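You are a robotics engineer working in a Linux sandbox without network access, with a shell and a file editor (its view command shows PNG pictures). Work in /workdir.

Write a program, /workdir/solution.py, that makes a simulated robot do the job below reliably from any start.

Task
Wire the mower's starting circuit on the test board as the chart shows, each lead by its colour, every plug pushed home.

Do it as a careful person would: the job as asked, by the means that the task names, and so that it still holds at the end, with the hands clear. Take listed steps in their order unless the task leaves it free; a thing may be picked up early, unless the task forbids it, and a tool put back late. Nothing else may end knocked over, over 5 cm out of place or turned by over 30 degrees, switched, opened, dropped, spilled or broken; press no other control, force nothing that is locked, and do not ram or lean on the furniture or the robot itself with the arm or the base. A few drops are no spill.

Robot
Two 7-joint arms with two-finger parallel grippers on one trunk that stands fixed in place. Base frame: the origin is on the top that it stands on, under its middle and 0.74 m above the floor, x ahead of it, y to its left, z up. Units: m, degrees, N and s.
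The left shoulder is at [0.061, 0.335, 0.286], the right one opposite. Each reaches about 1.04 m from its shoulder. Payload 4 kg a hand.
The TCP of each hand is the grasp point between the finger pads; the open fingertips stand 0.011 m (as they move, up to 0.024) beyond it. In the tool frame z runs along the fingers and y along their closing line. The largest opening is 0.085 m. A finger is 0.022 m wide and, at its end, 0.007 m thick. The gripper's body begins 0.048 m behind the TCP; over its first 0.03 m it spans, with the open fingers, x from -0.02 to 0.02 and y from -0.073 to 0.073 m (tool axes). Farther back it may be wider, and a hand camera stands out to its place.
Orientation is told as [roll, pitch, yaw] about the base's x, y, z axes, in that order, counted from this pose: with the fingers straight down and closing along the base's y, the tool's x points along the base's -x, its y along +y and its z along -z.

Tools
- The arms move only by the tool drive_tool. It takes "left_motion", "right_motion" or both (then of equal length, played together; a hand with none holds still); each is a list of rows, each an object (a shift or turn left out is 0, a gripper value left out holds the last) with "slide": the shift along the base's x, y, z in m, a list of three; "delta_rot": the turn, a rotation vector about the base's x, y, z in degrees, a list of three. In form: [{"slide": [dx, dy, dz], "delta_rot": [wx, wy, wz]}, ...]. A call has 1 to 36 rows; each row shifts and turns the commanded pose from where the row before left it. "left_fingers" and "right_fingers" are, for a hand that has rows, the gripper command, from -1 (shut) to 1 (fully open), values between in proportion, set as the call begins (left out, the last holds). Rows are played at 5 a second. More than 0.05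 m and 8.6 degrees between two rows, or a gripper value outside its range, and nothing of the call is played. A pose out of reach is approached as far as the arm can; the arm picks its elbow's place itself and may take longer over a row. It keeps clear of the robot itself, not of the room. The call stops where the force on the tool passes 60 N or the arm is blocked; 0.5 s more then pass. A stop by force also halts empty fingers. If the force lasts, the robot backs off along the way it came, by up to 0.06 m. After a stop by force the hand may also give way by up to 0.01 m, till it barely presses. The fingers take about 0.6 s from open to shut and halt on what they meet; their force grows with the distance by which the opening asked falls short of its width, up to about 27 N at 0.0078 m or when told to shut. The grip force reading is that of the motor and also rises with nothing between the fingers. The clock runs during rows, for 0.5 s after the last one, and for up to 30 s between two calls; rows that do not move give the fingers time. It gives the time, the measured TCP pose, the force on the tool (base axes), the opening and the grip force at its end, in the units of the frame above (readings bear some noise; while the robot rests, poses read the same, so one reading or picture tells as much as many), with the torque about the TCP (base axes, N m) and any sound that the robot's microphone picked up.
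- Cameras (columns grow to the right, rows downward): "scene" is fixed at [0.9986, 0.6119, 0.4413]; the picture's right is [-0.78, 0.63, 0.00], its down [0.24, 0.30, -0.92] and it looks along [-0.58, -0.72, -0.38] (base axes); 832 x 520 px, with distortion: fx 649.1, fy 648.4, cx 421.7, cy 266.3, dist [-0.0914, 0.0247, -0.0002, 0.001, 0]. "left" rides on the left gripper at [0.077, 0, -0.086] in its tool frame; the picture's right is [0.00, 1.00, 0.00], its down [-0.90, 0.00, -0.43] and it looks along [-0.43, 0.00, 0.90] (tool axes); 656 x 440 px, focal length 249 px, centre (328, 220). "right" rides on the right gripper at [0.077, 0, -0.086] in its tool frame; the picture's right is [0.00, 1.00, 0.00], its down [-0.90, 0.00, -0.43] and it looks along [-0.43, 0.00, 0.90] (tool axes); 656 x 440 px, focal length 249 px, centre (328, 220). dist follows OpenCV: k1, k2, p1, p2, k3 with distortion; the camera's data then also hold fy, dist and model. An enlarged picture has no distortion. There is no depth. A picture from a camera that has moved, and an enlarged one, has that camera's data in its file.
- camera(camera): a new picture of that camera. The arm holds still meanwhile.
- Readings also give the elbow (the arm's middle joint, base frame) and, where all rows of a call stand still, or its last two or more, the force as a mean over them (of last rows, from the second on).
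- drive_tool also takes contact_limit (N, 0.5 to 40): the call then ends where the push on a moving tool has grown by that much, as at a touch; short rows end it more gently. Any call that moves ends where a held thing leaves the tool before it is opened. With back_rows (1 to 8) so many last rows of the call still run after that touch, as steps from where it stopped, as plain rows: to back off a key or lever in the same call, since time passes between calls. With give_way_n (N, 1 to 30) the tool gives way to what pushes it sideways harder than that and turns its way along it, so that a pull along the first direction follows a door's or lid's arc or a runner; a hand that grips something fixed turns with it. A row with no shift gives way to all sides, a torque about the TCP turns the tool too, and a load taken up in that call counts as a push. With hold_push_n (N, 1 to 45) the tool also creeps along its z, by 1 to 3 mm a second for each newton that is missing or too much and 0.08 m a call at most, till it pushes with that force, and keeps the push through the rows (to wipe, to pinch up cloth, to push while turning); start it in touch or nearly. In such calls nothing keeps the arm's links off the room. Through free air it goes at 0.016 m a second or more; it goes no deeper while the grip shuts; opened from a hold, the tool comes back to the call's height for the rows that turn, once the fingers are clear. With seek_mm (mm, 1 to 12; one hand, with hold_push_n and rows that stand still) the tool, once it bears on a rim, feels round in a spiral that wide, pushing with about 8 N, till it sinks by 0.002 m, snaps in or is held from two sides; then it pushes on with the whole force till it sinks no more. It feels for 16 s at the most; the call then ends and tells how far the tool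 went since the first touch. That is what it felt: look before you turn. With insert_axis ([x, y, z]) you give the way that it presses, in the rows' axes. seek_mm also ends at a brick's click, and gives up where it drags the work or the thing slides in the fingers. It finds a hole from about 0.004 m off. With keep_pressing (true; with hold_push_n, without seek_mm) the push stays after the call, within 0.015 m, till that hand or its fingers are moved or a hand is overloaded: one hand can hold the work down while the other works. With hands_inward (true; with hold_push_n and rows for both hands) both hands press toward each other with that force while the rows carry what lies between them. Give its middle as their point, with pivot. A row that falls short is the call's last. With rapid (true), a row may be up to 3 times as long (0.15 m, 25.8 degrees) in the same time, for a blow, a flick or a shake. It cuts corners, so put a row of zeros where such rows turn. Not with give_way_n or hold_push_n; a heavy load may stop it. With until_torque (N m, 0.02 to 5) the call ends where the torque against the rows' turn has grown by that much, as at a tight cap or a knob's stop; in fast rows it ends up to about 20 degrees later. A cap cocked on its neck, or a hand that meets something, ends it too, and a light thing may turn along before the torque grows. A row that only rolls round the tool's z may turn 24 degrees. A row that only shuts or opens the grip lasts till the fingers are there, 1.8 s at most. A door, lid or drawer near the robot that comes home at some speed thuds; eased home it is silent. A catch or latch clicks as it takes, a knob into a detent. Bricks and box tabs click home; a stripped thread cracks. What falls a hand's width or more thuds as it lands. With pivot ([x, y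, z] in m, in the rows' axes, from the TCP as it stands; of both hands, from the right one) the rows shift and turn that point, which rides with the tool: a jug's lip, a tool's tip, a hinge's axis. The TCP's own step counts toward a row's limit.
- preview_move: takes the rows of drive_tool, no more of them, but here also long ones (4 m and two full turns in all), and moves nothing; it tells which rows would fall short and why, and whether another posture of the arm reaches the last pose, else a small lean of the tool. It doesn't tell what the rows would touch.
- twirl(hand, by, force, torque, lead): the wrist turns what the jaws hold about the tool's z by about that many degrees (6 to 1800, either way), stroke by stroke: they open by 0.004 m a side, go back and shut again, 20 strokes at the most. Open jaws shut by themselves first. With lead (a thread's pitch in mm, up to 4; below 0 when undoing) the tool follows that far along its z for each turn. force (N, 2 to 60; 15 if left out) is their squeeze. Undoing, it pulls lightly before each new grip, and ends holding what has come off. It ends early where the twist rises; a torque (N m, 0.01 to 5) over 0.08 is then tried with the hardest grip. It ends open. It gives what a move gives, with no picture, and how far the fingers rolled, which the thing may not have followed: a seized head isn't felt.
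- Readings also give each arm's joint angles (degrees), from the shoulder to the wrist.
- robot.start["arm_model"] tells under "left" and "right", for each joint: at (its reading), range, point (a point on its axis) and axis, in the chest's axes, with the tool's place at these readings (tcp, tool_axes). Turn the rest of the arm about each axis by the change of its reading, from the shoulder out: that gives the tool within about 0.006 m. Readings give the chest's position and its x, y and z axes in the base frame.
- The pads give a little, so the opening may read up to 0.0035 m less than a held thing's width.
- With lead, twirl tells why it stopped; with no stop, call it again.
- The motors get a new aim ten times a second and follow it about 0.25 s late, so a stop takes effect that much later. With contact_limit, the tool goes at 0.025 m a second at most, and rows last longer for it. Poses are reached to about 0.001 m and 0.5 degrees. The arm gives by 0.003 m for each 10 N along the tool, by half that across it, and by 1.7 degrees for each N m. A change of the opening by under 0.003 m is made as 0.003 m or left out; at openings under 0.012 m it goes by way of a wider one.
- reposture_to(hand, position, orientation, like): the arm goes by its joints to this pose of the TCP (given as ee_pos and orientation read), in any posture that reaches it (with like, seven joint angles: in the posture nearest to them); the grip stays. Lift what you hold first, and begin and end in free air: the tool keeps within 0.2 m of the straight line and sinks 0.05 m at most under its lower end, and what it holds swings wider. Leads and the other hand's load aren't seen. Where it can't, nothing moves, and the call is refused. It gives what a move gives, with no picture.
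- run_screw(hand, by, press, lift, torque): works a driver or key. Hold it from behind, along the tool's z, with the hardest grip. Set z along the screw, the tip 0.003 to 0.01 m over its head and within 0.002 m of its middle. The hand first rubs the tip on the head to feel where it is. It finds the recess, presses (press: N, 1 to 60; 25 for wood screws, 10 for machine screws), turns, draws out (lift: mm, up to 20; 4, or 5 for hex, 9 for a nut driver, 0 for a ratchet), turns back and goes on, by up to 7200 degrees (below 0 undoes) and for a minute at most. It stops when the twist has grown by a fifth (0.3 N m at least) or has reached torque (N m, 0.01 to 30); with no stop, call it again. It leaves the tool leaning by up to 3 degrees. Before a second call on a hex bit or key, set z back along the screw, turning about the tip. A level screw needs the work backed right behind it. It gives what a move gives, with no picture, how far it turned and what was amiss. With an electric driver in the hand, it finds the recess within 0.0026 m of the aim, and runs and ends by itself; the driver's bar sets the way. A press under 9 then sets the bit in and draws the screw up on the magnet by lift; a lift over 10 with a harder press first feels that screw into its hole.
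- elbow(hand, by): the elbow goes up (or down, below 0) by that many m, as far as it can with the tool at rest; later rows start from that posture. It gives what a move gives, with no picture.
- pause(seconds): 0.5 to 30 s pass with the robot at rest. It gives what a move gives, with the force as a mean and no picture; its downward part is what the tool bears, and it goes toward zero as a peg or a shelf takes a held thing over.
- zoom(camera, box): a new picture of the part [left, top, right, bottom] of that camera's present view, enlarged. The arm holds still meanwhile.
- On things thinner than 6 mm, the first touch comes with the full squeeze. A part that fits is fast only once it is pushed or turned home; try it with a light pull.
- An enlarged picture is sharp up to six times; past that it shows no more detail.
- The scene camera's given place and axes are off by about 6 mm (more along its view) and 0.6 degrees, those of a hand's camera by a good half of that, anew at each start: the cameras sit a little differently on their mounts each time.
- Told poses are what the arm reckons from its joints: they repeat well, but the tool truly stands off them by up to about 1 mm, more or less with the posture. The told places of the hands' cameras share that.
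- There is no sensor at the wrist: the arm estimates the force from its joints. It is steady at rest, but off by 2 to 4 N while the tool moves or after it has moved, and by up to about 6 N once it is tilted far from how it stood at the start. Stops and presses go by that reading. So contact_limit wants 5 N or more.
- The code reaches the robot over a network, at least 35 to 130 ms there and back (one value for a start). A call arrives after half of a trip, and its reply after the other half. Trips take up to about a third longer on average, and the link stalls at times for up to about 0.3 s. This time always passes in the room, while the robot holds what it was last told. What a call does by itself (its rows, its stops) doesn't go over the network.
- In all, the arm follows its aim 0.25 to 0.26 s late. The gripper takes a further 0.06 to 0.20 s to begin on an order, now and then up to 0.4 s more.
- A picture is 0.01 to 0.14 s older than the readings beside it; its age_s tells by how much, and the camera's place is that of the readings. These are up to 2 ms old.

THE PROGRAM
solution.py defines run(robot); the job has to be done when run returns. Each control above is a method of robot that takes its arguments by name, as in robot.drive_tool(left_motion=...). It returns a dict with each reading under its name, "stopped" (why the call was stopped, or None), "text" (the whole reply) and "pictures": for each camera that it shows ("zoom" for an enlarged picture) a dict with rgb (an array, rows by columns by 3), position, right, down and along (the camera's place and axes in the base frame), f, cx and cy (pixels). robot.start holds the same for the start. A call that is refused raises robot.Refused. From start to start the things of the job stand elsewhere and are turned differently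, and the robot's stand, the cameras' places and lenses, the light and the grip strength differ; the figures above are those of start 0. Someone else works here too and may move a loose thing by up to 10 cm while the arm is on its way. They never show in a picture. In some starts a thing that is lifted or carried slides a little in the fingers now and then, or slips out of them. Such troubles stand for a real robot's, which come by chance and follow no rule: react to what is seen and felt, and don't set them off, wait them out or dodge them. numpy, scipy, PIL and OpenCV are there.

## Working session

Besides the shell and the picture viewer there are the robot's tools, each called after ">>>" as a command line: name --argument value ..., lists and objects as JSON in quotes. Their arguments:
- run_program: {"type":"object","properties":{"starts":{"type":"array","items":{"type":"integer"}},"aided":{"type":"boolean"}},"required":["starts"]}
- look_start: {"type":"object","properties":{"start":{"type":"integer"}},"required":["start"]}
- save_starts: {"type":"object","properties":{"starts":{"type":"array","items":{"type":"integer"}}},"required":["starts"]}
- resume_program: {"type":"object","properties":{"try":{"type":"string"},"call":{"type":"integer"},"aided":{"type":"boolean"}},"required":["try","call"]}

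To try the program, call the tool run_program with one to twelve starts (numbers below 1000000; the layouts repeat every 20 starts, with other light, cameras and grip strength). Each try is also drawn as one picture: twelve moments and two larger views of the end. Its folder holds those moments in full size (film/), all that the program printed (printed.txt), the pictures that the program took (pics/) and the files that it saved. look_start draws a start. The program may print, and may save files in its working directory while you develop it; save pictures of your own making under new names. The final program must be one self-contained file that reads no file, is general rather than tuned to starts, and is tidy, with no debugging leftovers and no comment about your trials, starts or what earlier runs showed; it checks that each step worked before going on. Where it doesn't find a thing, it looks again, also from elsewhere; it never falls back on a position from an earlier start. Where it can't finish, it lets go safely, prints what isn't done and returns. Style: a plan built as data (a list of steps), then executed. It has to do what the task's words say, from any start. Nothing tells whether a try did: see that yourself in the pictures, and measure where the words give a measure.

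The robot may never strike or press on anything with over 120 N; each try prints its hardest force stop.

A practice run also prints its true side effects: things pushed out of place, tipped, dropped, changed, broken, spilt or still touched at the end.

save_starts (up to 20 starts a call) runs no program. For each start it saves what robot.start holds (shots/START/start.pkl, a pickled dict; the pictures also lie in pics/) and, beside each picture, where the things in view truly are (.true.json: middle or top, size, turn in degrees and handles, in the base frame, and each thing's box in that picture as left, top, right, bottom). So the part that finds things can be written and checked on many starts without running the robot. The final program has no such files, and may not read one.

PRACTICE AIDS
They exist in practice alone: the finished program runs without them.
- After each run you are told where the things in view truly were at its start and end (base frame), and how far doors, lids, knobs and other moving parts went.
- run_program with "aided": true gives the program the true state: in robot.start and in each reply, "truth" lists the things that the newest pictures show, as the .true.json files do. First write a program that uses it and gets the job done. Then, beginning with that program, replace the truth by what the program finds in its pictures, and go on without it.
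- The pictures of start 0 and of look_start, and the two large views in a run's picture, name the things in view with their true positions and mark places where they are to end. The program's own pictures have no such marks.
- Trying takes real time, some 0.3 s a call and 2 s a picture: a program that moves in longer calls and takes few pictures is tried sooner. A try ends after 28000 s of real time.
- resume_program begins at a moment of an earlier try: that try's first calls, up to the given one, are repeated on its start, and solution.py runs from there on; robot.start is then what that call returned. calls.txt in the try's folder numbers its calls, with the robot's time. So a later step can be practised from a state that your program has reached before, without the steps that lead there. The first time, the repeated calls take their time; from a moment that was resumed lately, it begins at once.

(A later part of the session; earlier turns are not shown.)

```bash
cd /workdir && cat src/e_touch.py src/f_job.py src/g_run.py
```

```text
# ---------------------------------------------------------------------------------------------
# Handling a plug
# ---------------------------------------------------------------------------------------------

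# Where the pin is tried: the plug may have turned in the fingers by so many steps, or be so many steps aside.
PECKS = np.array([(0, 0), (1, 0), (-1, 0), (2, 0), (-2, 0), (3, 0), (-3, 0), (0, 1), (0, -1), (4, 0), (-4, 0),
                  (1.3, 1), (1.3, -1), (-1.3, 1), (-1.3, -1)]) * [2.8 * DEG, 0.0016]


def plug_ends(plug):
    return plug.middle + np.outer([-0.022, PLUG_TIP], plug.axis)


class Grasp:
    """One hand's work on one plug."""

    def __init__(self, rig, hand, colour):
        self.rig, self.room, self.hand, self.colour = rig, rig.room, hand, colour
        self.held = None  # the plug in the tool's frame

    def plug(self):
        position, rotation = self.rig.pose(self.hand)
        return Plug(self.held.score, position + rotation @ self.held.middle, rotation @ self.held.axis)

    def state(self):
        lean = np.arctan2(self.held.axis[2], abs(self.held.axis[0]))
        return state_in_hand(*self.rig.pose(self.hand), lean, np.pi * (self.held.axis[0] < 0))

    def picture(self, plug, margin):
        return self.rig.picture(self.hand, plug_ends(plug), margin)

    def take(self, move):
        """Looks at the lying plug from two places close by, grips it and lifts it."""
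        rig, hand, state = self.rig, self.hand, move.states[3]
        rig.go(hand, move.joints[0])
        expected = Plug(0, state[:3], plug_frames(state)[:, 0])
        first = self.picture(expected, 0.015)
        rig.drive(hand, [tool_poses(move.states[1])])
        second = self.picture(expected, 0.015)
        near = relative(self.room.board, state[:3])[:2]
        points = raster(self.room.board, near - 0.015, near + 0.015, 0.001)
        plugs = [fit_plug([first, second], self.colour, plug, spin(2, bearing(plug.axis)), (0.002, 0.001, 0.003, 0.06, 0.15))
                 for plug in spot_plugs(second, self.colour, points, True, 2) if plug.axis @ expected.axis > 0.85]
        plug = max(plugs, key=lambda plug: plug.score, default=expected)
        note("close", [(round(plug.score, 2), plug.middle - state[:3]) for plug in plugs])
        if plug.score < 0.3:
            raise Trouble("its plug isn't where it was seen")
        dev_compare(self, "lying", plug)
        turn = np.clip(wrap(state[3] - bearing(plug.axis)), -14 * DEG, 14 * DEG)
        state = np.r_[plug.middle[:2], max(plug.middle[2], PLUG_RADIUS), bearing(plug.axis) + turn, state_of(plug)[4], state[5:]]
        rig.drive(hand, [tool_poses(raised(state, height)) for height in (0.04, 0.012)])
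        rig.drive(hand, [tool_poses(state)], step=0.0015, contact_limit=7)
        self.grip(plug)

    def grip(self, plug):
        """Shuts the fingers on the plug that lies between them and lifts it."""
        rig, hand = self.rig, self.hand
        rig.set_fingers(hand, 0.0)
        position, rotation = rig.pose(hand)
        in_plane = np.array([1, 0, 1])
        self.held = Plug(plug.score, (plug.middle - position) @ rotation * in_plane, unit(plug.axis @ rotation * in_plane))
        if abs(rig.opening(hand) - 0.0118) > 0.0017:
            self.held = None
            raise Trouble(f"the fingers shut to {rig.opening(hand):.4f} m, which isn't a plug alone")
        dev_compare(self, "gripped", self.plug())
        rig.shift(hand, UP * 0.04, step=0.01)
        self.measure()

    def measure(self):
        """Makes sure of the plug in the fingers and measures how it sits there."""
        rig, hand, plug = self.rig, self.hand, self.plug()
        if rig.opening(hand) < 0.009:
            self.held = None
            raise Trouble("its plug slipped out of the fingers")
        position, rotation = rig.pose(hand)
        frame = np.c_[plug.axis, rotation[:, 1], np.cross(plug.axis, rotation[:, 1])]
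        plug = fit_plug([self.picture(plug, 0.006)], self.colour, plug, frame, (0.001, 0.0003, 0.0006, 0.008, 0.035))
        dev_compare(self, "prior", self.plug())
        dev_compare(self, "in hand", plug)
        self.held = Plug(plug.score, (plug.middle - position) @ rotation, plug.axis @ rotation)

    def follow(self, move):
        """Carries the plug along the move, short of its last state."""
        if not np.isfinite(move.cost):
            raise Trouble("no way was found to carry its plug")
        for joints in move.joints[1:-1]:
            self.rig.hop(self.hand, joints)

    def pose_for(self, middle, axis):
        """The tool's pose, turned least from its present one, that puts the held plug there."""
        rotation = self.rig.pose(self.hand)[1]
        rotation = Rotation.align_vectors(axis, rotation @ self.held.axis)[0].as_matrix() @ rotation
        return middle - rotation @ self.held.middle, rotation

    def lay_down(self, move):
        self.follow(move)
        end = move.states[-1]
        self.rig.drive(self.hand, [self.pose_for(end[:3] + UP * 0.014, heading(end[3]))])
        self.rig.drive(self.hand, [self.pose_for(end[:3] + UP * 0.0005, heading(end[3]))], step=0.0015, contact_limit=7)

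    def find_hole(self, socket):
        """Lines the plug up over the socket and feels for the hole till the pin is in it."""
        rig, hand, hole = self.rig, self.hand, self.room.socket(socket)
        self.measure()
        rig.drive(hand, [self.pose_for(hole + UP * (PLUG_TIP + HOVER), -UP)])
        aside = rig.pose(hand)[1][:, 1]
        shift = board_shift(rig.picture(hand, hole + np.outer([-0.06, 0.06], aside), 0.02), self.room.board)
        note("shift mm", shift * 1000)
        hole, measured = hole + shift, self.held
        for turn, offset in PECKS:
            axis = spin(1, turn) @ measured.axis
            self.held = measured._replace(middle=measured.middle + 0.006 * (axis - measured.axis), axis=axis)
            rig.drive(hand, [self.pose_for(hole + offset * aside + UP * (PLUG_TIP + 0.003), -UP)], step=0.004)
            rig.shift(hand, -UP * 0.01, step=0.0008, contact_limit=7)
            depth = (hole - plug_ends(self.plug())[1])[2]
            note("peck", round(turn / DEG), offset, "depth", depth)
            if depth > 0.0035:
                return hole
            if rig.opening(hand) < 0.009:
                self.measure()
            rig.shift(hand, UP * (0.003 + max(depth, 0)), step=0.004)
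        self.held = measured
        raise Trouble(f"the hole of {socket} wasn't found")

    def push(self, force):
        """Pushes straight down with this force and tells whether the plug snapped in."""
        reply = self.rig.shift(self.hand, -UP * 0.034, step=0.001, contact_limit=force)
        note("push", force, self.rig.pose(self.hand)[0], self.rig.force(self.hand), self.rig.opening(self.hand), reply.get("heard"), reply["stopped"])
        return "snap" in str(reply.get("heard"))

    def push_home(self, hole):
        """Pushes the plug that stands in the hole home: as it is held, and if that isn't enough, by its shoulder."""
        rig, hand = self.rig, self.hand
        snapped, self.held = self.push(15), None
        if not snapped:
            rig.set_fingers(hand, OPEN)
            rotation = rig.pose(hand)[1]
            corner = FINGERTIP - [PAD_HALF * np.sign(rotation[2, 0]), 0, 0]  # the pads' lowest corner
            shoulder = hole + UP * (PLUG_FACE + 0.0185) + 0.001 * unit(rotation[:, 2] * [1, 1, 0])
            rig.drive(hand, [(shoulder - rotation @ corner, rotation)], step=0.005)
            rig.set_fingers(hand, 0.0)
            snapped = self.push(36)
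        return snapped

    def release(self):
        """Opens the fingers and draws the hand back."""
        rig, hand = self.rig, self.hand
        self.held = None
        rig.set_fingers(hand, OPEN)
        rig.shift(hand, -0.03 * rig.pose(hand)[1][:, 2] + 0.015 * UP, step=0.008)

    def left_seated(self, socket):
        """Whether the plug that the hand has just left stands in the socket, pushed home."""
        home = Plug(0, self.room.socket(socket) + UP * PLUG_FACE, -UP)
        plug = fit_plug([self.picture(home, 0.008)], self.colour, home, np.eye(3)[:, [2, 0, 1]], (0.003, 0.0005, 0.0005, 0.02, 0.02))
        note("seated", plug.score, plug.middle - home.middle)
        dev_compare(self, "seated", home)
        return True


# ---------------------------------------------------------------------------------------------
# The job
# ---------------------------------------------------------------------------------------------

AREAS = [  # where plugs are sought, as corners in the board's frame: left, right, middle, far left, far right
    ((-0.2, 0.17), (0.25, 0.52)), ((-0.2, -0.52), (0.25, -0.17)), ((-0.2, -0.2), (0.25, 0.2)),
    ((-0.2, 0.5), (0.25, 0.74)), ((-0.2, -0.74), (0.25, -0.5))]


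def distinct(plugs):
    """Of the plugs that are sure enough, the best one at each place, the surest first."""
    kept = []
    for plug in sorted(plugs, key=lambda plug: -plug.score):
        if plug.score > 0.25 and all(np.linalg.norm(plug.middle - better.middle) > 0.015 for better in kept):
            kept.append(plug)
    return kept


class Job:
    """The steps of the job and what they have found out."""

    def __init__(self, robot):
        self.rig = Rig(robot)
        self.room = self.rig.room
        self.stations = []  # what the hands' cameras saw of the labels
        self.wiring = {}  # colour: its two sockets
        self.table = None
        self.sightings = {}  # colour: where its loose plugs were last seen
        self.grasp = None  # the hand that is at a plug

    def raise_hands(self):
        for hand in HANDS:
            self.rig.shift(hand, UP * max(0.0, 0.34 - self.rig.pose(hand)[0][2]), step=0.03, opening=OPEN)

    def find_board(self):
        """Guesses from the scene camera where the board is and makes sure of it from above."""
        rig = self.rig
        for attempt in range(2):
            scene = View(rig.call("camera", camera="scene")["pictures"]["scene"])
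            for _, guess in guess_board(scene):
                place = placed(guess, grid([-0.13, 0.13], [-0.25, 0.25], [0.05]))
                try:
                    hand = rig.look_at(place, 0.42)
                except Trouble:
                    continue
                board, score = match_board(rig.picture(hand, place, 0.08), guess)
                note("board", guess, board, score)
                if score > 0.5:
                    self.room.board = board
                    return
            for hand in HANDS:
                rig.park(hand)
        raise Trouble("the board wasn't found")

    def study_chart(self):
        """Finds the chart behind the board and reads which sockets each lead joins."""
        rig, room, seen, rotations = self.rig, self.room, {}, []
        near = np.r_[placed(room.board, [-0.19, 0, 0])[:2], room.board[2]]
        for attempt in range(4):
            panel = placed(near, on_chart(*grid([-0.3, 0, 0.3], [0, 0.15, 0.3]).T))
            facing = spin(2, near[2]) @ spin(1, 45 * DEG) @ UP
            hand = rig.look_at(panel, 0.5, toward=facing, unlike=rotations[-1:])
            rotations.append(rig.pose(hand)[1])
            view = rig.picture(hand)
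            chart, score = find_chart(view, near, (0.12, 0.25), 20 * DEG, 0.005)
            note("chart", near, chart, score)
            if score < 0.4:
                continue
            view = rig.picture(hand, placed(chart, on_chart(*grid([-0.21, 0.21], [0, 0.3]).T)), 0.02)
            room.chart = near = find_chart(view, chart, (0.018, 0.03), 4 * DEG, 0.002)[0]
            seen.update(read_chart(view, room.chart))
            self.wiring = {colour: [name for name in seen if seen[name] == colour] for colour in COLOURS}
            note(room.chart, seen)
            if all(len(sockets) == 2 for sockets in self.wiring.values()):
                return
        raise Trouble("the chart couldn't be read")

    def calibrate_camera(self, hand):
        """Measures the sockets' labels from several sides, which gives the board's pose and the camera's mount."""
        rig, room, rotations = self.rig, self.room, []
        halves = [[name for name in SOCKETS if SOCKETS[name][1] * side > 0] for side in (1, -1)]
        own = placed(room.board, [SOCKETS[name] for name in halves[HANDS.index(hand)]])
        for side in np.radians([0, 90, 180, 270, 45, 225, 315]):
            rig.look_at(own, 0.23, [hand], unit(heading(side) + 1.7 * UP), rotations[-2:])
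            rotations.append(rig.pose(hand)[1])
            pictures = []
            for names in halves:
                labels = placed(room.board, label_edges(names)[0])
                if rig.lens_shows(hand, labels).mean() > 0.6:
                    view = rig.picture(hand, labels, 0.02)
                    board, score = match_near(view, room.board, names)
                    note("labels", hand, score, board - room.board)
                    if score > 0.5:
                        pictures.append((view, measure_labels(view, board)))
            if pictures:
                self.stations.append((hand, pictures))
            if sum(name == hand for name, _ in self.stations) >= 4:
                board, mounts, _ = calibrate(room.board, rig.mounts, self.stations)
                self.stations = [(name, [(view, measure_labels(view, board, 0.001)) for view, _ in pictures])
                                 for name, pictures in self.stations]
                room.board, rig.mounts, miss = calibrate(board, mounts, self.stations)
                note("calibrated", room.board, rig.mounts, miss)
                if miss < 0.5:
                    return
        raise Trouble(f"the {hand} camera couldn't be calibrated")

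    # ---- finding a lead ----

    def search(self, low, high, colours, toward=UP):
        """Looks at the table between two corners in the board's frame and gives the plugs there, by colour."""
        rig, room, found = self.rig, self.room, {colour: [] for colour in colours}
        place = placed(room.board, grid(*np.linspace(low, high, 4).T, [0.0]))
        hand = rig.look_at(place[room.tall_things(place, "left") > 0], 0.38, toward=toward)
        view = rig.picture(hand)
        steep = np.linalg.norm((self.table.points - view.eye)[..., :2], axis=-1) < 1.3 * view.eye[2]
        self.table.update(view, room.in_sight(view, hand, self.table.points) & steep)
        counts = np.ceil(np.subtract(high, low) / 0.25)
        size = np.subtract(high, low) / counts
        for corner in low + size * grid(*map(np.arange, counts)):
            points = raster(room.board, corner - 0.004, corner + size + 0.004, 0.0015)
            view = rig.picture(hand, points[::20, ::20].reshape(-1, 3), 0.045)
            allowed = room.in_sight(view, hand, points) & (points[..., 2] < 0.02)
            for colour in colours:
                found[colour] += find_plugs(view, colour, points, allowed)
        for colour in colours:
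            found[colour] = dev_check(self, colour, distinct(found[colour]), low, high)
        return found

    def survey_table(self):
        """Maps the table on both sides of the board and notes where the leads lie."""
        self.table = Table(self.room.board)
        for low, high in AREAS[:2]:
            for colour, plugs in self.search(low, high, COLOURS).items():
                self.sightings[colour] = distinct(self.sightings.get(colour, []) + plugs)

    def locate(self, colour, count, attempt):
        """Up to count loose plugs of this colour, sought where they were last seen and then all round."""
        areas, plugs = list(AREAS), []
        if self.sightings.get(colour):
            seen = relative(self.room.board, np.array([plug.middle for plug in self.sightings[colour][:2]]))[:, :2].mean(0)
            areas.sort(key=lambda area: np.linalg.norm(np.mean(area, 0) - seen))
            areas.insert(0, (seen - 0.12, seen + 0.12))
        for low, high in areas:
            toward = unit(UP + 0.5 * min(attempt, 1) * heading(self.room.board[2] + 2.2 * (attempt - 1)))
            try:
                plugs = distinct(plugs + self.search(low, high, [colour], toward)[colour])
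            except Trouble:
                continue
            if len(plugs) >= count:
                break
        if not plugs:
            raise Trouble(f"no loose {colour} plug was found")
        self.sightings[colour] = plugs[:count]
        return plugs[:count]

    # ---- wiring ----

    def wire(self, colour):
        """Puts both plugs of this lead into their sockets."""
        failures = 0
        for _ in range(16):
            free = [name for name in self.wiring[colour] if name not in self.room.plugged]
            if not free:
                return
            dev_checkpoint(self)
            try:
                self.advance(colour, free, failures)
            except Trouble as trouble:
                print(f"{colour} lead: {trouble}")
                note("TROUBLE", trouble)
                failures += 1
                self.let_go()
                if failures > 3: raise
        raise Trouble(f"the {colour} lead couldn't be wired")

    def planner(self, colour, partner, anchored):
        ends = [self.room.socket(name) for name in self.wiring[colour]]
        return Planner(self.rig, self.table, colour, np.linalg.norm(ends[0] - ends[1]) + LEAD_SPARE, partner, anchored)

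    def tasks(self, colour, free, plugs):
        """What could be done next: a plug's state, its socket, its planner and the cost of what that leaves to do."""
        if len(free) == 1:
            anchor = [upright(self.room.socket(name)) for name in self.wiring[colour] if name not in free][0]
            return [(state_of(plugs[0]), free[0], self.planner(colour, anchor, True), 0.0)]
        tasks = []
        for plug, mate in zip(plugs, plugs[::-1]):
            for socket, last in (free, free[::-1]):
                later = self.planner(colour, upright(self.room.socket(socket)), True)
                rest = later.trailing(state_of(mate))
                dragged = np.linalg.norm(rest[:3] - mate.middle)
                gap = box_distance(relative(self.room.board, rest[:3]), *BOARD_BOXES[0][:2])
                cost = min(later.ease(rest, last), 5) + 5 * dragged + 8 * crowding(max(gap - 0.01, 0), 0.08)
                tasks.append((state_of(plug), socket, self.planner(colour, state_of(mate) if mate is not plug else None, False), cost))
        return tasks

    def choose(self, colour, free, plugs):
        """The best next move for the lead, with its planner, its socket and whether it ends there."""
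        options = [(np.inf, NO_MOVE, None, None, False)]
        tasks = sorted(self.tasks(colour, free, plugs), key=lambda task: task[3])
        for direct, least in ((True, 1.0), (False, 4.5)):
            for state, socket, planner, later in tasks:
                if later + least < min(option[0] for option in options):
                    moves = ([planner.to_socket(hand, state, socket) for hand in HANDS] if direct
                             else [planner.to_spot(HANDS, state, socket)])
                    options += [(move.cost + later + (not direct), move, planner, socket, direct) for move in moves]
        note("options", [(round(float(o[0]), 1), round(float(o[1].cost), 1), o[1].hand, o[3], o[4]) for o in options if o[1].hand])
        cost, *choice = min(options, key=lambda option: option[0])
        if not np.isfinite(cost):
            raise Trouble("no way was found to handle its plug")
        return choice

    def advance(self, colour, free, attempt):
        """Puts one more plug of the lead into its socket, or lays it where that can be done."""
        move, planner, socket, direct = self.choose(colour, free, self.locate(colour, len(free), attempt))
        note("move", move.hand, socket, direct, dev_state(move.states[3]), dev_state(move.states[-1]))
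        self.grasp = grasp = Grasp(self.rig, move.hand, colour)
        try:
            grasp.take(move)
            if direct:
                move = planner.to_socket(grasp.hand, grasp.state(), socket, held=True)
                note("to socket", move.cost, None if move.hand is None else dev_state(move.states[-1]))
                grasp.follow(move)
                snapped = grasp.push_home(grasp.find_hole(socket))
                self.let_go()
                if not grasp.left_seated(socket):
                    raise Trouble(f"its plug isn't home in {socket}")
                self.room.plugged.append(socket)
                self.rig.shift(grasp.hand, UP * 0.1)
        finally:
            if grasp.held is not None:
                self.rig.shift(grasp.hand, UP * 0.02)
                move = planner.to_spot([grasp.hand], grasp.state(), socket, held=True)
                note("to spot", move.cost, None if move.hand is None else dev_state(move.states[-1]))
                grasp.lay_down(move)
                self.sightings[colour] = [grasp.plug()] + self.sightings[colour][1:]
            self.let_go()

    def let_go(self):
        if self.grasp is not None:
            grasp, self.grasp = self.grasp, None
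            grasp.release()


PLAN = [
    ("raise the hands", Job.raise_hands),
    ("find the board", Job.find_board),
    ("read the chart", Job.study_chart),
    ("calibrate the left camera", Job.calibrate_camera, "left"),
    ("calibrate the right camera", Job.calibrate_camera, "right"),
    ("survey the table", Job.survey_table),
    *[(f"wire the {colour} lead", Job.wire, colour) for colour in COLOURS],
]


def run(robot):
    job = Job(robot)
    for what, step, *arguments in PLAN:
        step(job, *arguments)
```

```bash
cd /workdir && cat src/c_arm.py src/d_rig.py
```

```text
# ---------------------------------------------------------------------------------------------
# The arms and the room they move in
# ---------------------------------------------------------------------------------------------

SWIVELS = span(75 * DEG, 15 * DEG)  # the elbow's places round the line from shoulder to wrist
JOINT_WEIGHTS = np.array([1.0, 1.0, 0.7, 1.0, 0.5, 0.7, 0.3])
REST = np.radians([70, 15, 0, 70, 0, 95, 0])  # high up and out to the arm's own side
FINGERTIP, PAD_HALF = np.array([0.0, 0.0, 0.024]), 0.011
DOWNWARD = np.diag([1.0, -1.0, -1.0])  # the tool's axes with the fingers down and the camera toward x


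def hand_balls(opening):
    """Balls that fill the hand, as rows of x, y, z and radius in the tool's frame."""
    gap = opening / 2
    paired = [(0.007, gap + 0.004, 0.019, 0.005), (-0.007, gap + 0.004, 0.019, 0.005),
              (0, gap + 0.003, 0.003, 0.012), (0, gap + 0.004, -0.012, 0.013), (0, gap + 0.016, -0.032, 0.019),
              (0, 0.049, -0.058, 0.02), (0, 0.051, -0.08, 0.02), (0, 0.02, -0.07, 0.025), (0, 0.02, -0.095, 0.027),
              (0.057, 0.03, -0.158, 0.026)]
    single = [(-0.043, 0, -0.095, 0.02), (-0.043, 0, -0.115, 0.02), (0.05, 0, -0.11, 0.02), (0.081, 0, -0.102, 0.023),
              (0.057, 0, -0.158, 0.026), (0, 0, -0.125, 0.044), (0, 0, -0.16, 0.048), (0, 0, -0.21, 0.052),
              (0, 0, -0.26, 0.052), (0, 0, -0.31, 0.056)]
    return np.concatenate([paired, np.multiply(paired, [1, -1, 1, 1]), single])


def carried(position, rotation, points):
    """Points of the tool's frame in the base frame, for one or many poses of the tool."""
    return position[..., None, :] + points @ transposed(rotation)


def crowding(clearance, wanted):
    """The cost of having less clearance than wanted; none at all is ruled out."""
    return np.where(clearance < 0, np.inf, (np.maximum(wanted - clearance, 0) / wanted) ** 2)


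class Arm:
    """An arm's joints, from the robot's own model."""

    def __init__(self, start, hand):
        model, chest, middle = start["arm_model"][hand], np.array(start["chest axes"]), start["chest position"]
        self.at, self.limits = np.radians(model["at"]), np.radians(model["range"]).T
        self.limits[0, 3] = 12 * DEG  # an arm stretched further can't be steered
        self.pivots, self.axes = model["point"] @ chest + middle, unit(model["axis"] @ chest)
        self.tcp, self.tool = model["tcp"] @ chest + middle, (model["tool_axes"] @ chest).T
        tcp, _, pivots, axes = self.forward(np.zeros(7))
        self.signs = np.sign(axes.sum(1))
        self.shoulder = np.r_[pivots[0, :2], pivots[1, 2]]
        self.upper, self.fore, self.wrist = np.diff(np.r_[pivots[1::2, 2], tcp[2]])
        self.offsets = np.diff(pivots[[0, 2, 4], 1])
        self.rest = REST * self.signs * [np.sign(self.shoulder[1]), 1, 1, 1, 1, 1, 1]

    def forward(self, joints):
        """The tool's position and rotation and the joints' pivots and axes at these joint angles."""
        rotation, shift, pivots, axes = np.eye(3), np.zeros(joints.shape[:-1] + (3,)), [], []
        for i in range(7):
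            pivots.append(rotation @ self.pivots[i] + shift)
            axes.append(rotation @ self.axes[i] + 0 * shift)
            turn = Rotation.from_rotvec(np.reshape(joints[..., i] - self.at[i], (-1, 1)) * self.axes[i])
            rotation = rotation @ turn.as_matrix().reshape(joints.shape[:-1] + (3, 3))
            shift = pivots[-1] - rotation @ self.pivots[i]
        return rotation @ self.tcp + shift, rotation @ self.tool, np.stack(pivots, -2), np.stack(axes, -2)

    def postures(self, position, rotation):
        """For each tool pose, the joint angles, elbow and wrist for every swivel and both flips of the wrist."""
        aim = way = (position - self.wrist * rotation[..., 2] - self.shoulder)[..., None, :]
        for _ in range(3):
            reach = np.linalg.norm(way, axis=-1, keepdims=True)
            along = way / reach
            above = unit(UP - along * along[..., 2:])
            outward = np.cos(SWIVELS)[:, None] * above + np.sin(SWIVELS)[:, None] * np.cross(along, above)
            cosine = np.clip((self.upper ** 2 + reach ** 2 - self.fore ** 2) / (2 * self.upper * reach), -1, 1)
            upper = cosine * along + np.sqrt(1 - cosine ** 2) * outward
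            side = np.where((upper * aim)[..., :2].sum(-1) < 0, -1, 1)
            angles = [bearing(upper * side[..., None]), side * np.arccos(np.clip(upper[..., 2], -1, 1))]
            first = spin(2, angles[0]) @ spin(1, angles[1])
            fore = turned(transposed(first), unit(way - self.upper * upper))
            angles += [bearing(fore), np.arccos(fore[..., 2])]
            second = first @ spin(2, angles[2]) @ spin(1, angles[3])
            way = aim - self.offsets[0] * first[..., 1] - self.offsets[1] * second[..., 1]
        rest = transposed(second) @ (rotation * [-1, -1, 1])[..., None, :, :]
        angles += [bearing(rest[..., 2]), np.arccos(np.clip(rest[..., 2, 2], -1, 1)),
                   np.arctan2(rest[..., 2, 1], -rest[..., 2, 0])]
        joints = np.stack(angles, -1)
        flipped = wrap(joints * [1, 1, 1, 1, 1, -1, 1] + [0, 0, 0, 0, np.pi, 0, np.pi])
        joints = np.concatenate([joints, flipped], -2) * self.signs
        return joints, self.shoulder + self.upper * upper, self.shoulder + aim

    def strain(self, joints):
        """The cost of joint angles near their limits."""
        margin = np.minimum(joints - self.limits[0], self.limits[1] - joints)
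        return crowding(margin - 3 * DEG, 15 * DEG).sum(-1)

    def capsules(self, joints):
        """The arm above its shoulder as capsules: one end, the other, radius."""
        tcp, _, pivots, _ = self.forward(joints)
        return [(pivots[1], pivots[3], 0.06), (pivots[3], pivots[5], 0.06), (pivots[5], tcp, 0.1)]


class Room:
    """What the arms have to keep clear of."""

    def __init__(self, arms):
        self.board = self.chart = None
        self.plugged = []  # the sockets that hold a plug
        self.posts = [(arm.shoulder * [1, 1, 0], arm.shoulder, 0.05) for arm in arms.values()]
        self.posts += [(np.zeros(3), np.array([-0.2, 0, 1.0]), 0.035), (np.zeros(3), np.array([0.04, 0, 0.08]), 0.05)]
        self.arms = {hand: arm.capsules(arm.rest) for hand, arm in arms.items()}

    def socket(self, name):
        return placed(self.board, SOCKETS[name])

    def tall_things(self, points, hand, own_base=True):
        """The distance from the robot's other parts, from the chart and from the unseen room behind the robot."""
        posts = [post for name, post in zip(HANDS + (None, None), self.posts) if own_base or name != hand]
        posts += self.arms[other(hand)]
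        distance = np.min([segment_distance(points, a, b) - radius for a, b, radius in posts], 0)
        distance = np.minimum(distance, box_distance(points, (-9, -9, -9), (-0.07, 9, 0.27)))
        if self.chart is not None:
            local = relative(self.chart, points)
            top = CHART_HEIGHT * np.sin(CHART_SLOPE)
            body = box_distance(local, (-CHART_DEPTH, -CHART_HALF_WIDTH, -9), (0, CHART_HALF_WIDTH, top))
            face = local[..., 0] * np.sin(CHART_SLOPE) + local[..., 2] * np.cos(CHART_SLOPE)
            distance = np.minimum(distance, np.maximum(body, face) - 0.005)
        return distance

    def in_sight(self, view, hand, points):
        """Which of the points the picture shows with neither the board, the chart nor the robot before them."""
        seen = view.shows(points)
        shown = points[seen]
        sights = shown + np.array([0, 0.04, 0.1, 0.2, 0.35, 0.5, 0.65])[:, None, None] * (view.eye - shown)
        seen[seen] = ~hidden_by_board(self.board, view.eye, shown) & (self.tall_things(sights, hand) > 0).all(0)
        return seen

    def low_things(self, points):
        """The distance from the board and the plugs in it, with the rise of their cords."""
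        distance = np.full(points.shape[:-1], 0.05)
        if self.board is not None:
            local = relative(self.board, points)
            near = (np.abs(local) < [0.2, 0.3, 0.26]).all(-1)
            local = local[near]
            distances = [box_distance(local, low, high) for low, high, _ in BOARD_BOXES]
            for name in self.plugged:
                foot = np.array(SOCKETS[name])
                distances.append(segment_distance(local, foot, foot + UP * 0.055) - 0.007)
            distance[near] = np.minimum(np.min(distances, 0), 0.05)
        return distance

    def hand_cost(self, hand, position, rotation, balls, wanted=0.015):
        """The cost of the hand's nearness to things, at each of the tool's poses."""
        centres, radii = carried(position, rotation, balls[:, :3]), balls[:, 3]
        low = np.minimum(self.low_things(centres), np.where(radii > 0.015, centres[..., 2], 1)) - radii
        low = np.where(low + radii < 0.05, low, 1)
        tall = self.tall_things(centres, hand) - radii
        return crowding(low.min(-1), wanted) + crowding(tall.min(-1), 0.04)

    def link_cost(self, hand, shoulder, elbow, wrist):
        """The cost of the upper arm's and the forearm's nearness to things."""
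        points = [shoulder + t * (elbow - shoulder) for t in (0.6, 1.0)]
        points += [elbow + t * (wrist - elbow) for t in (0.25, 0.5, 0.75)]
        points = np.stack(points, -2)
        clearance = np.minimum(self.tall_things(points, hand, own_base=False), points[..., 2] - 0.15)
        return crowding(clearance.min(-1) - 0.055, 0.05)


def other(hand):
    return HANDS[1 - HANDS.index(hand)]


# ---------------------------------------------------------------------------------------------
# Moving and looking
# ---------------------------------------------------------------------------------------------

class Rig:
    """The robot, with what it last told and what is known of its cameras and its room."""

    def __init__(self, robot):
        self.robot, self.told = robot, dict(robot.start)
        self.arms = {hand: Arm(robot.start, hand) for hand in HANDS}
        self.room = Room(self.arms)
        self.mounts = {hand: np.zeros(6) for hand in HANDS}
        self.random = np.random.default_rng(0)
        self.lenses = {}  # each hand's camera, placed in the tool's frame
        for hand in HANDS:
            picture, (position, rotation) = robot.start["pictures"][hand], self.pose(hand)
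            self.lenses[hand] = {**picture, "position": (picture["position"] - position) @ rotation,
                                 **{name: picture[name] @ rotation for name in ("right", "down", "along")}}

    def call(self, name, **arguments):
        try:
            reply = getattr(self.robot, name)(**arguments)
        except self.robot.Refused as refusal:
            raise Trouble(f"{name} was refused: {refusal}") from refusal
        self.told.update(reply)
        return reply

    def pose(self, hand):
        turn = Rotation.from_euler("xyz", self.told[f"{hand}_orientation"], degrees=True)
        return np.array(self.told[f"{hand}_ee_pos"]), turn.as_matrix() * [-1, 1, -1]

    def joints(self, hand):
        return np.radians(self.told[f"{hand}_joint angles"])

    def opening(self, hand):
        return self.told[f"{hand}_opening"]

    def force(self, hand):
        return np.array(self.told[f"{hand}_ft_force"])

    # ---- straight moves ----

    def drive(self, hand, poses, step=0.02, opening=None, **options):
        """Moves the tool straight through these poses, by at most step a row."""
        (position, rotation), rows = self.pose(hand), []
        for goal, aim in poses:
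            shift, turn = goal - position, Rotation.from_matrix(aim @ rotation.T).as_rotvec(degrees=True)
            count = int(max(np.linalg.norm(shift) / step, np.linalg.norm(turn) / 7)) + 1
            rows += [{"slide": (shift / count).tolist(), "delta_rot": (turn / count).tolist()}] * count
            position, rotation = goal, aim
        if opening is not None:
            options[f"{hand}_fingers"] = opening / 0.0425 - 1
        for first in range(0, len(rows), 36):
            reply = self.call("drive_tool", **{f"{hand}_motion": rows[first:first + 36]}, **options)
            if reply["stopped"]:
                break
        return reply

    def shift(self, hand, by, **options):
        position, rotation = self.pose(hand)
        return self.drive(hand, [(position + by, rotation)], **options)

    def set_fingers(self, hand, opening):
        return self.call("drive_tool", **{f"{hand}_motion": [{}] * 3, f"{hand}_fingers": opening / 0.0425 - 1})

    # ---- moves by the joints ----

    def hop(self, hand, joints):
        """A short move by the joints."""
        position, rotation, _, _ = self.arms[hand].forward(joints)
        orientation = Rotation.from_matrix(rotation * [-1, 1, -1]).as_euler("xyz", degrees=True)
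        reply = self.call("reposture_to", hand=hand, position=position.tolist(), orientation=orientation.tolist(),
                          like=np.degrees(joints).tolist())
        if reply["stopped"] or np.linalg.norm(self.pose(hand)[0] - position) > 0.01:
            raise Trouble(f"the {hand} arm didn't get there ({reply['stopped']})")

    def travel(self, hand, goal):
        """Takes the empty hand to these joint angles by a way that keeps high and clear of things."""
        arm, start, room = self.arms[hand], self.joints(hand), copy.copy(self.room)
        if np.abs(goal - start).max() < DEG:
            return
        room.arms = {name: self.arms[name].capsules(self.joints(name)) for name in HANDS}
        balls, times = hand_balls(self.opening(hand)), np.linspace(0, 1, 51)
        straight, bulge = start + times[:, None] * (goal - start), np.interp(times, [0, 0.12, 0.88, 1], [0, 1, 1, 0])

        def costs(detours):
            ways = straight + bulge[:, None] * detours[:, None]
            position, rotation, pivots, _ = arm.forward(ways)
            lowest = (carried(position, rotation, balls[:, :3])[..., 2] - balls[:, 3]).min(-1)
            cost = room.hand_cost(hand, position, rotation, balls, 0.03) + 0.2 * arm.strain(ways)
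            cost += room.link_cost(hand, arm.shoulder, pivots[..., 3, :], pivots[..., 5, :])
            cost += (np.maximum(0.2 - lowest, 0) / 0.12) ** 2
            cost = np.where(np.cumprod(np.isinf(cost), 1), 3, np.minimum(cost, 1e4))  # a tight start may be left
            return cost.mean(1) + 0.3 * np.linalg.norm(detours, axis=1) + 0.1 * detours.any(1)

        detours = self.random.normal(size=(90, 7)) * self.random.uniform(0, 0.6, (90, 1))
        detours[:5] = np.outer([0, 0.1, 0.2, 0.35, 0.5], [0, -1, 0, 0, 0, 0.5, 0])
        for spread in (0.15, 0.06, 0):
            cost = costs(detours)
            best = detours[np.argsort(cost)[:4]]
            detours = np.r_[best, np.repeat(best, 10, 0) + self.random.normal(size=(40, 7)) * spread]
        if cost.min() > 100:
            raise Trouble(f"no clear way for the {hand} arm")
        way = straight + bulge[:, None] * best[0]
        corners = way[[0, 6, 44, 50]] if best[0].any() else way[[0, 50]]
        for a, b in zip(corners, corners[1:]):
            count = int(np.max(np.abs(b - a) * [1, 1, 1, 1, 0.8, 0.8, 0.4]) / (40 * DEG)) + 1
            for joints in np.linspace(a, b, count + 1)[1:]:
                self.hop(hand, joints)

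    def park(self, hand):
        if np.abs(self.joints(hand) - self.arms[hand].rest).max() > 10 * DEG:
            self.travel(hand, self.arms[hand].rest)

    def go(self, hand, goal):
        """Brings this hand to the joint angles, with the other one out of its way."""
        self.park(other(hand))
        self.travel(hand, goal)

    def rate(self, hand, position, rotation, cost, start=None, effort=0.0):
        """For ways of the tool (poses along the second axis) with costs so far: their costs with the
        arm's share, and the joint angles along each. effort weighs the move from start to the first pose."""
        arm, chosen = self.arms[hand], np.isfinite(cost)
        cost, result = cost.copy(), np.zeros(position.shape[:2] + (7,))
        if not chosen.any():
            return cost, result
        joints, elbow, wrist = arm.postures(position[chosen], rotation[chosen])
        toll = arm.strain(joints) + np.tile(self.room.link_cost(hand, arm.shoulder, elbow, wrist) + 0.3 * SWIVELS ** 2, 2)
        toll /= np.sqrt(position.shape[1])
        total, links = toll[:, 0], []
        if start is not None:
            total = total + effort * np.linalg.norm((joints[:, 0] - start) * JOINT_WEIGHTS, axis=-1)
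        for k in range(1, position.shape[1]):
            change = joints[:, k, :, None] - joints[:, k - 1, None]
            steps = total[:, None] + 0.5 * ((change * JOINT_WEIGHTS) ** 2).sum(-1)
            steps[np.abs(change).max(-1) > 70 * DEG] = np.inf
            links.append(steps.argmin(-1))
            total = steps.min(-1) + toll[:, k]
        rows, picks = np.arange(len(total)), [total.argmin(1)]
        for link in links[::-1]:
            picks.insert(0, link[rows, picks[0]])
        cost[chosen] += total.min(1)
        result[chosen] = joints[rows[:, None], np.arange(len(picks)), np.array(picks).T]
        return cost, result

    # ---- pictures ----

    def lens_shows(self, hand, points):
        """Which of the points the hand's camera would show now."""
        (position, rotation), balls = self.pose(hand), hand_balls(self.opening(hand))
        lens = View(self.lenses[hand], self.mounts[hand])
        lens.cover_with(balls[:, :3], balls[:, 3])
        return lens.shows((points - position) @ rotation)

    def picture(self, hand, points=None, margin=0.0):
        """A picture from the hand's camera; with points, one enlarged on them and a margin in metres."""
        position, rotation = self.pose(hand)
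        if points is None:
            picture = self.call("camera", camera=hand)["pictures"][hand]
        else:
            lens, local = View(self.lenses[hand], self.mounts[hand]), (np.atleast_2d(points) - position) @ rotation
            pixels = np.clip(lens.project(local), 0, lens.size)
            margin = margin * lens.focal[0] / np.linalg.norm(local.mean(0) - lens.eye)
            size = lens.size * np.clip(((np.ptp(pixels, axis=0) + 2 * margin) / lens.size).max(), 1 / 6, 1)
            corner = np.clip((pixels.min(0) + pixels.max(0) - size) / 2, 0, lens.size - size)
            picture = self.call("zoom", camera=hand, box=np.r_[corner, corner + size].tolist())["pictures"]["zoom"]
        view, balls = View(picture, self.mounts[hand]), hand_balls(self.opening(hand))
        view.cover_with(carried(position, rotation, balls[:, :3]), balls[:, 3])
        return view

    def look_at(self, points, distance, hands=HANDS, toward=UP, unlike=()):
        """Puts a hand's camera where it sees the points from about that far and from that side, turned
        well away from the rotations in unlike. Tells which hand."""
        slants = np.r_[[[0, 0]], grid(np.radians([15, 30, 45]), np.arange(8) * 45 * DEG)]
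        slant, side, roll = np.c_[np.repeat(slants, 12, 0), np.tile(np.arange(12) * 30 * DEG, len(slants))].T
        facing = spin(2, bearing(toward)) @ spin(1, np.arccos(toward[2])) @ spin(2, side) @ spin(1, slant)
        rotation = facing @ spin(2, roll - side) @ spin(1, -10 * DEG) @ DOWNWARD  # the fingers hide the picture's foot
        eyes = points.mean(0) + distance * facing[..., 2]
        base = 2.5 * slant ** 2
        if self.room.board is not None:
            base += 4 * np.array([hidden_by_board(self.room.board, eye, points).mean() for eye in eyes])
        for earlier in unlike:
            base += 3 * np.maximum(1.5 - Rotation.from_matrix(rotation @ earlier.T).magnitude(), 0)
        sights, options = points + np.linspace(0.15, 0.9, 8)[:, None, None, None] * (eyes[:, None] - points), []
        for hand in hands:
            lens, balls = View(self.lenses[hand], self.mounts[hand]), hand_balls(self.opening(hand))
            position = eyes - turned(rotation, lens.eye)
            pixels = lens.project((points - position[:, None]) @ rotation)
            cost = base + 4 * np.mean(~lens.inside(pixels, 8) | (pixels[..., 1] > 0.54 * lens.size[1]), 1)
            cost += 4 * (self.room.tall_things(sights, hand) < 0).any(0).mean(1)
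            cost += self.room.hand_cost(hand, position, rotation, balls, 0.04)
            cost += (np.maximum(0.2 - position[:, 2], 0) / 0.05) ** 2
            cost, joints = self.rate(hand, position[:, None], rotation[:, None], cost, self.joints(hand), 0.25)
            options.append((cost.min(), hand, joints[cost.argmin(), 0]))
        cost, hand, joints = min(options, key=lambda option: option[0])
        if not np.isfinite(cost):
            raise Trouble("no arm can look there")
        self.go(hand, joints)
        return hand
```

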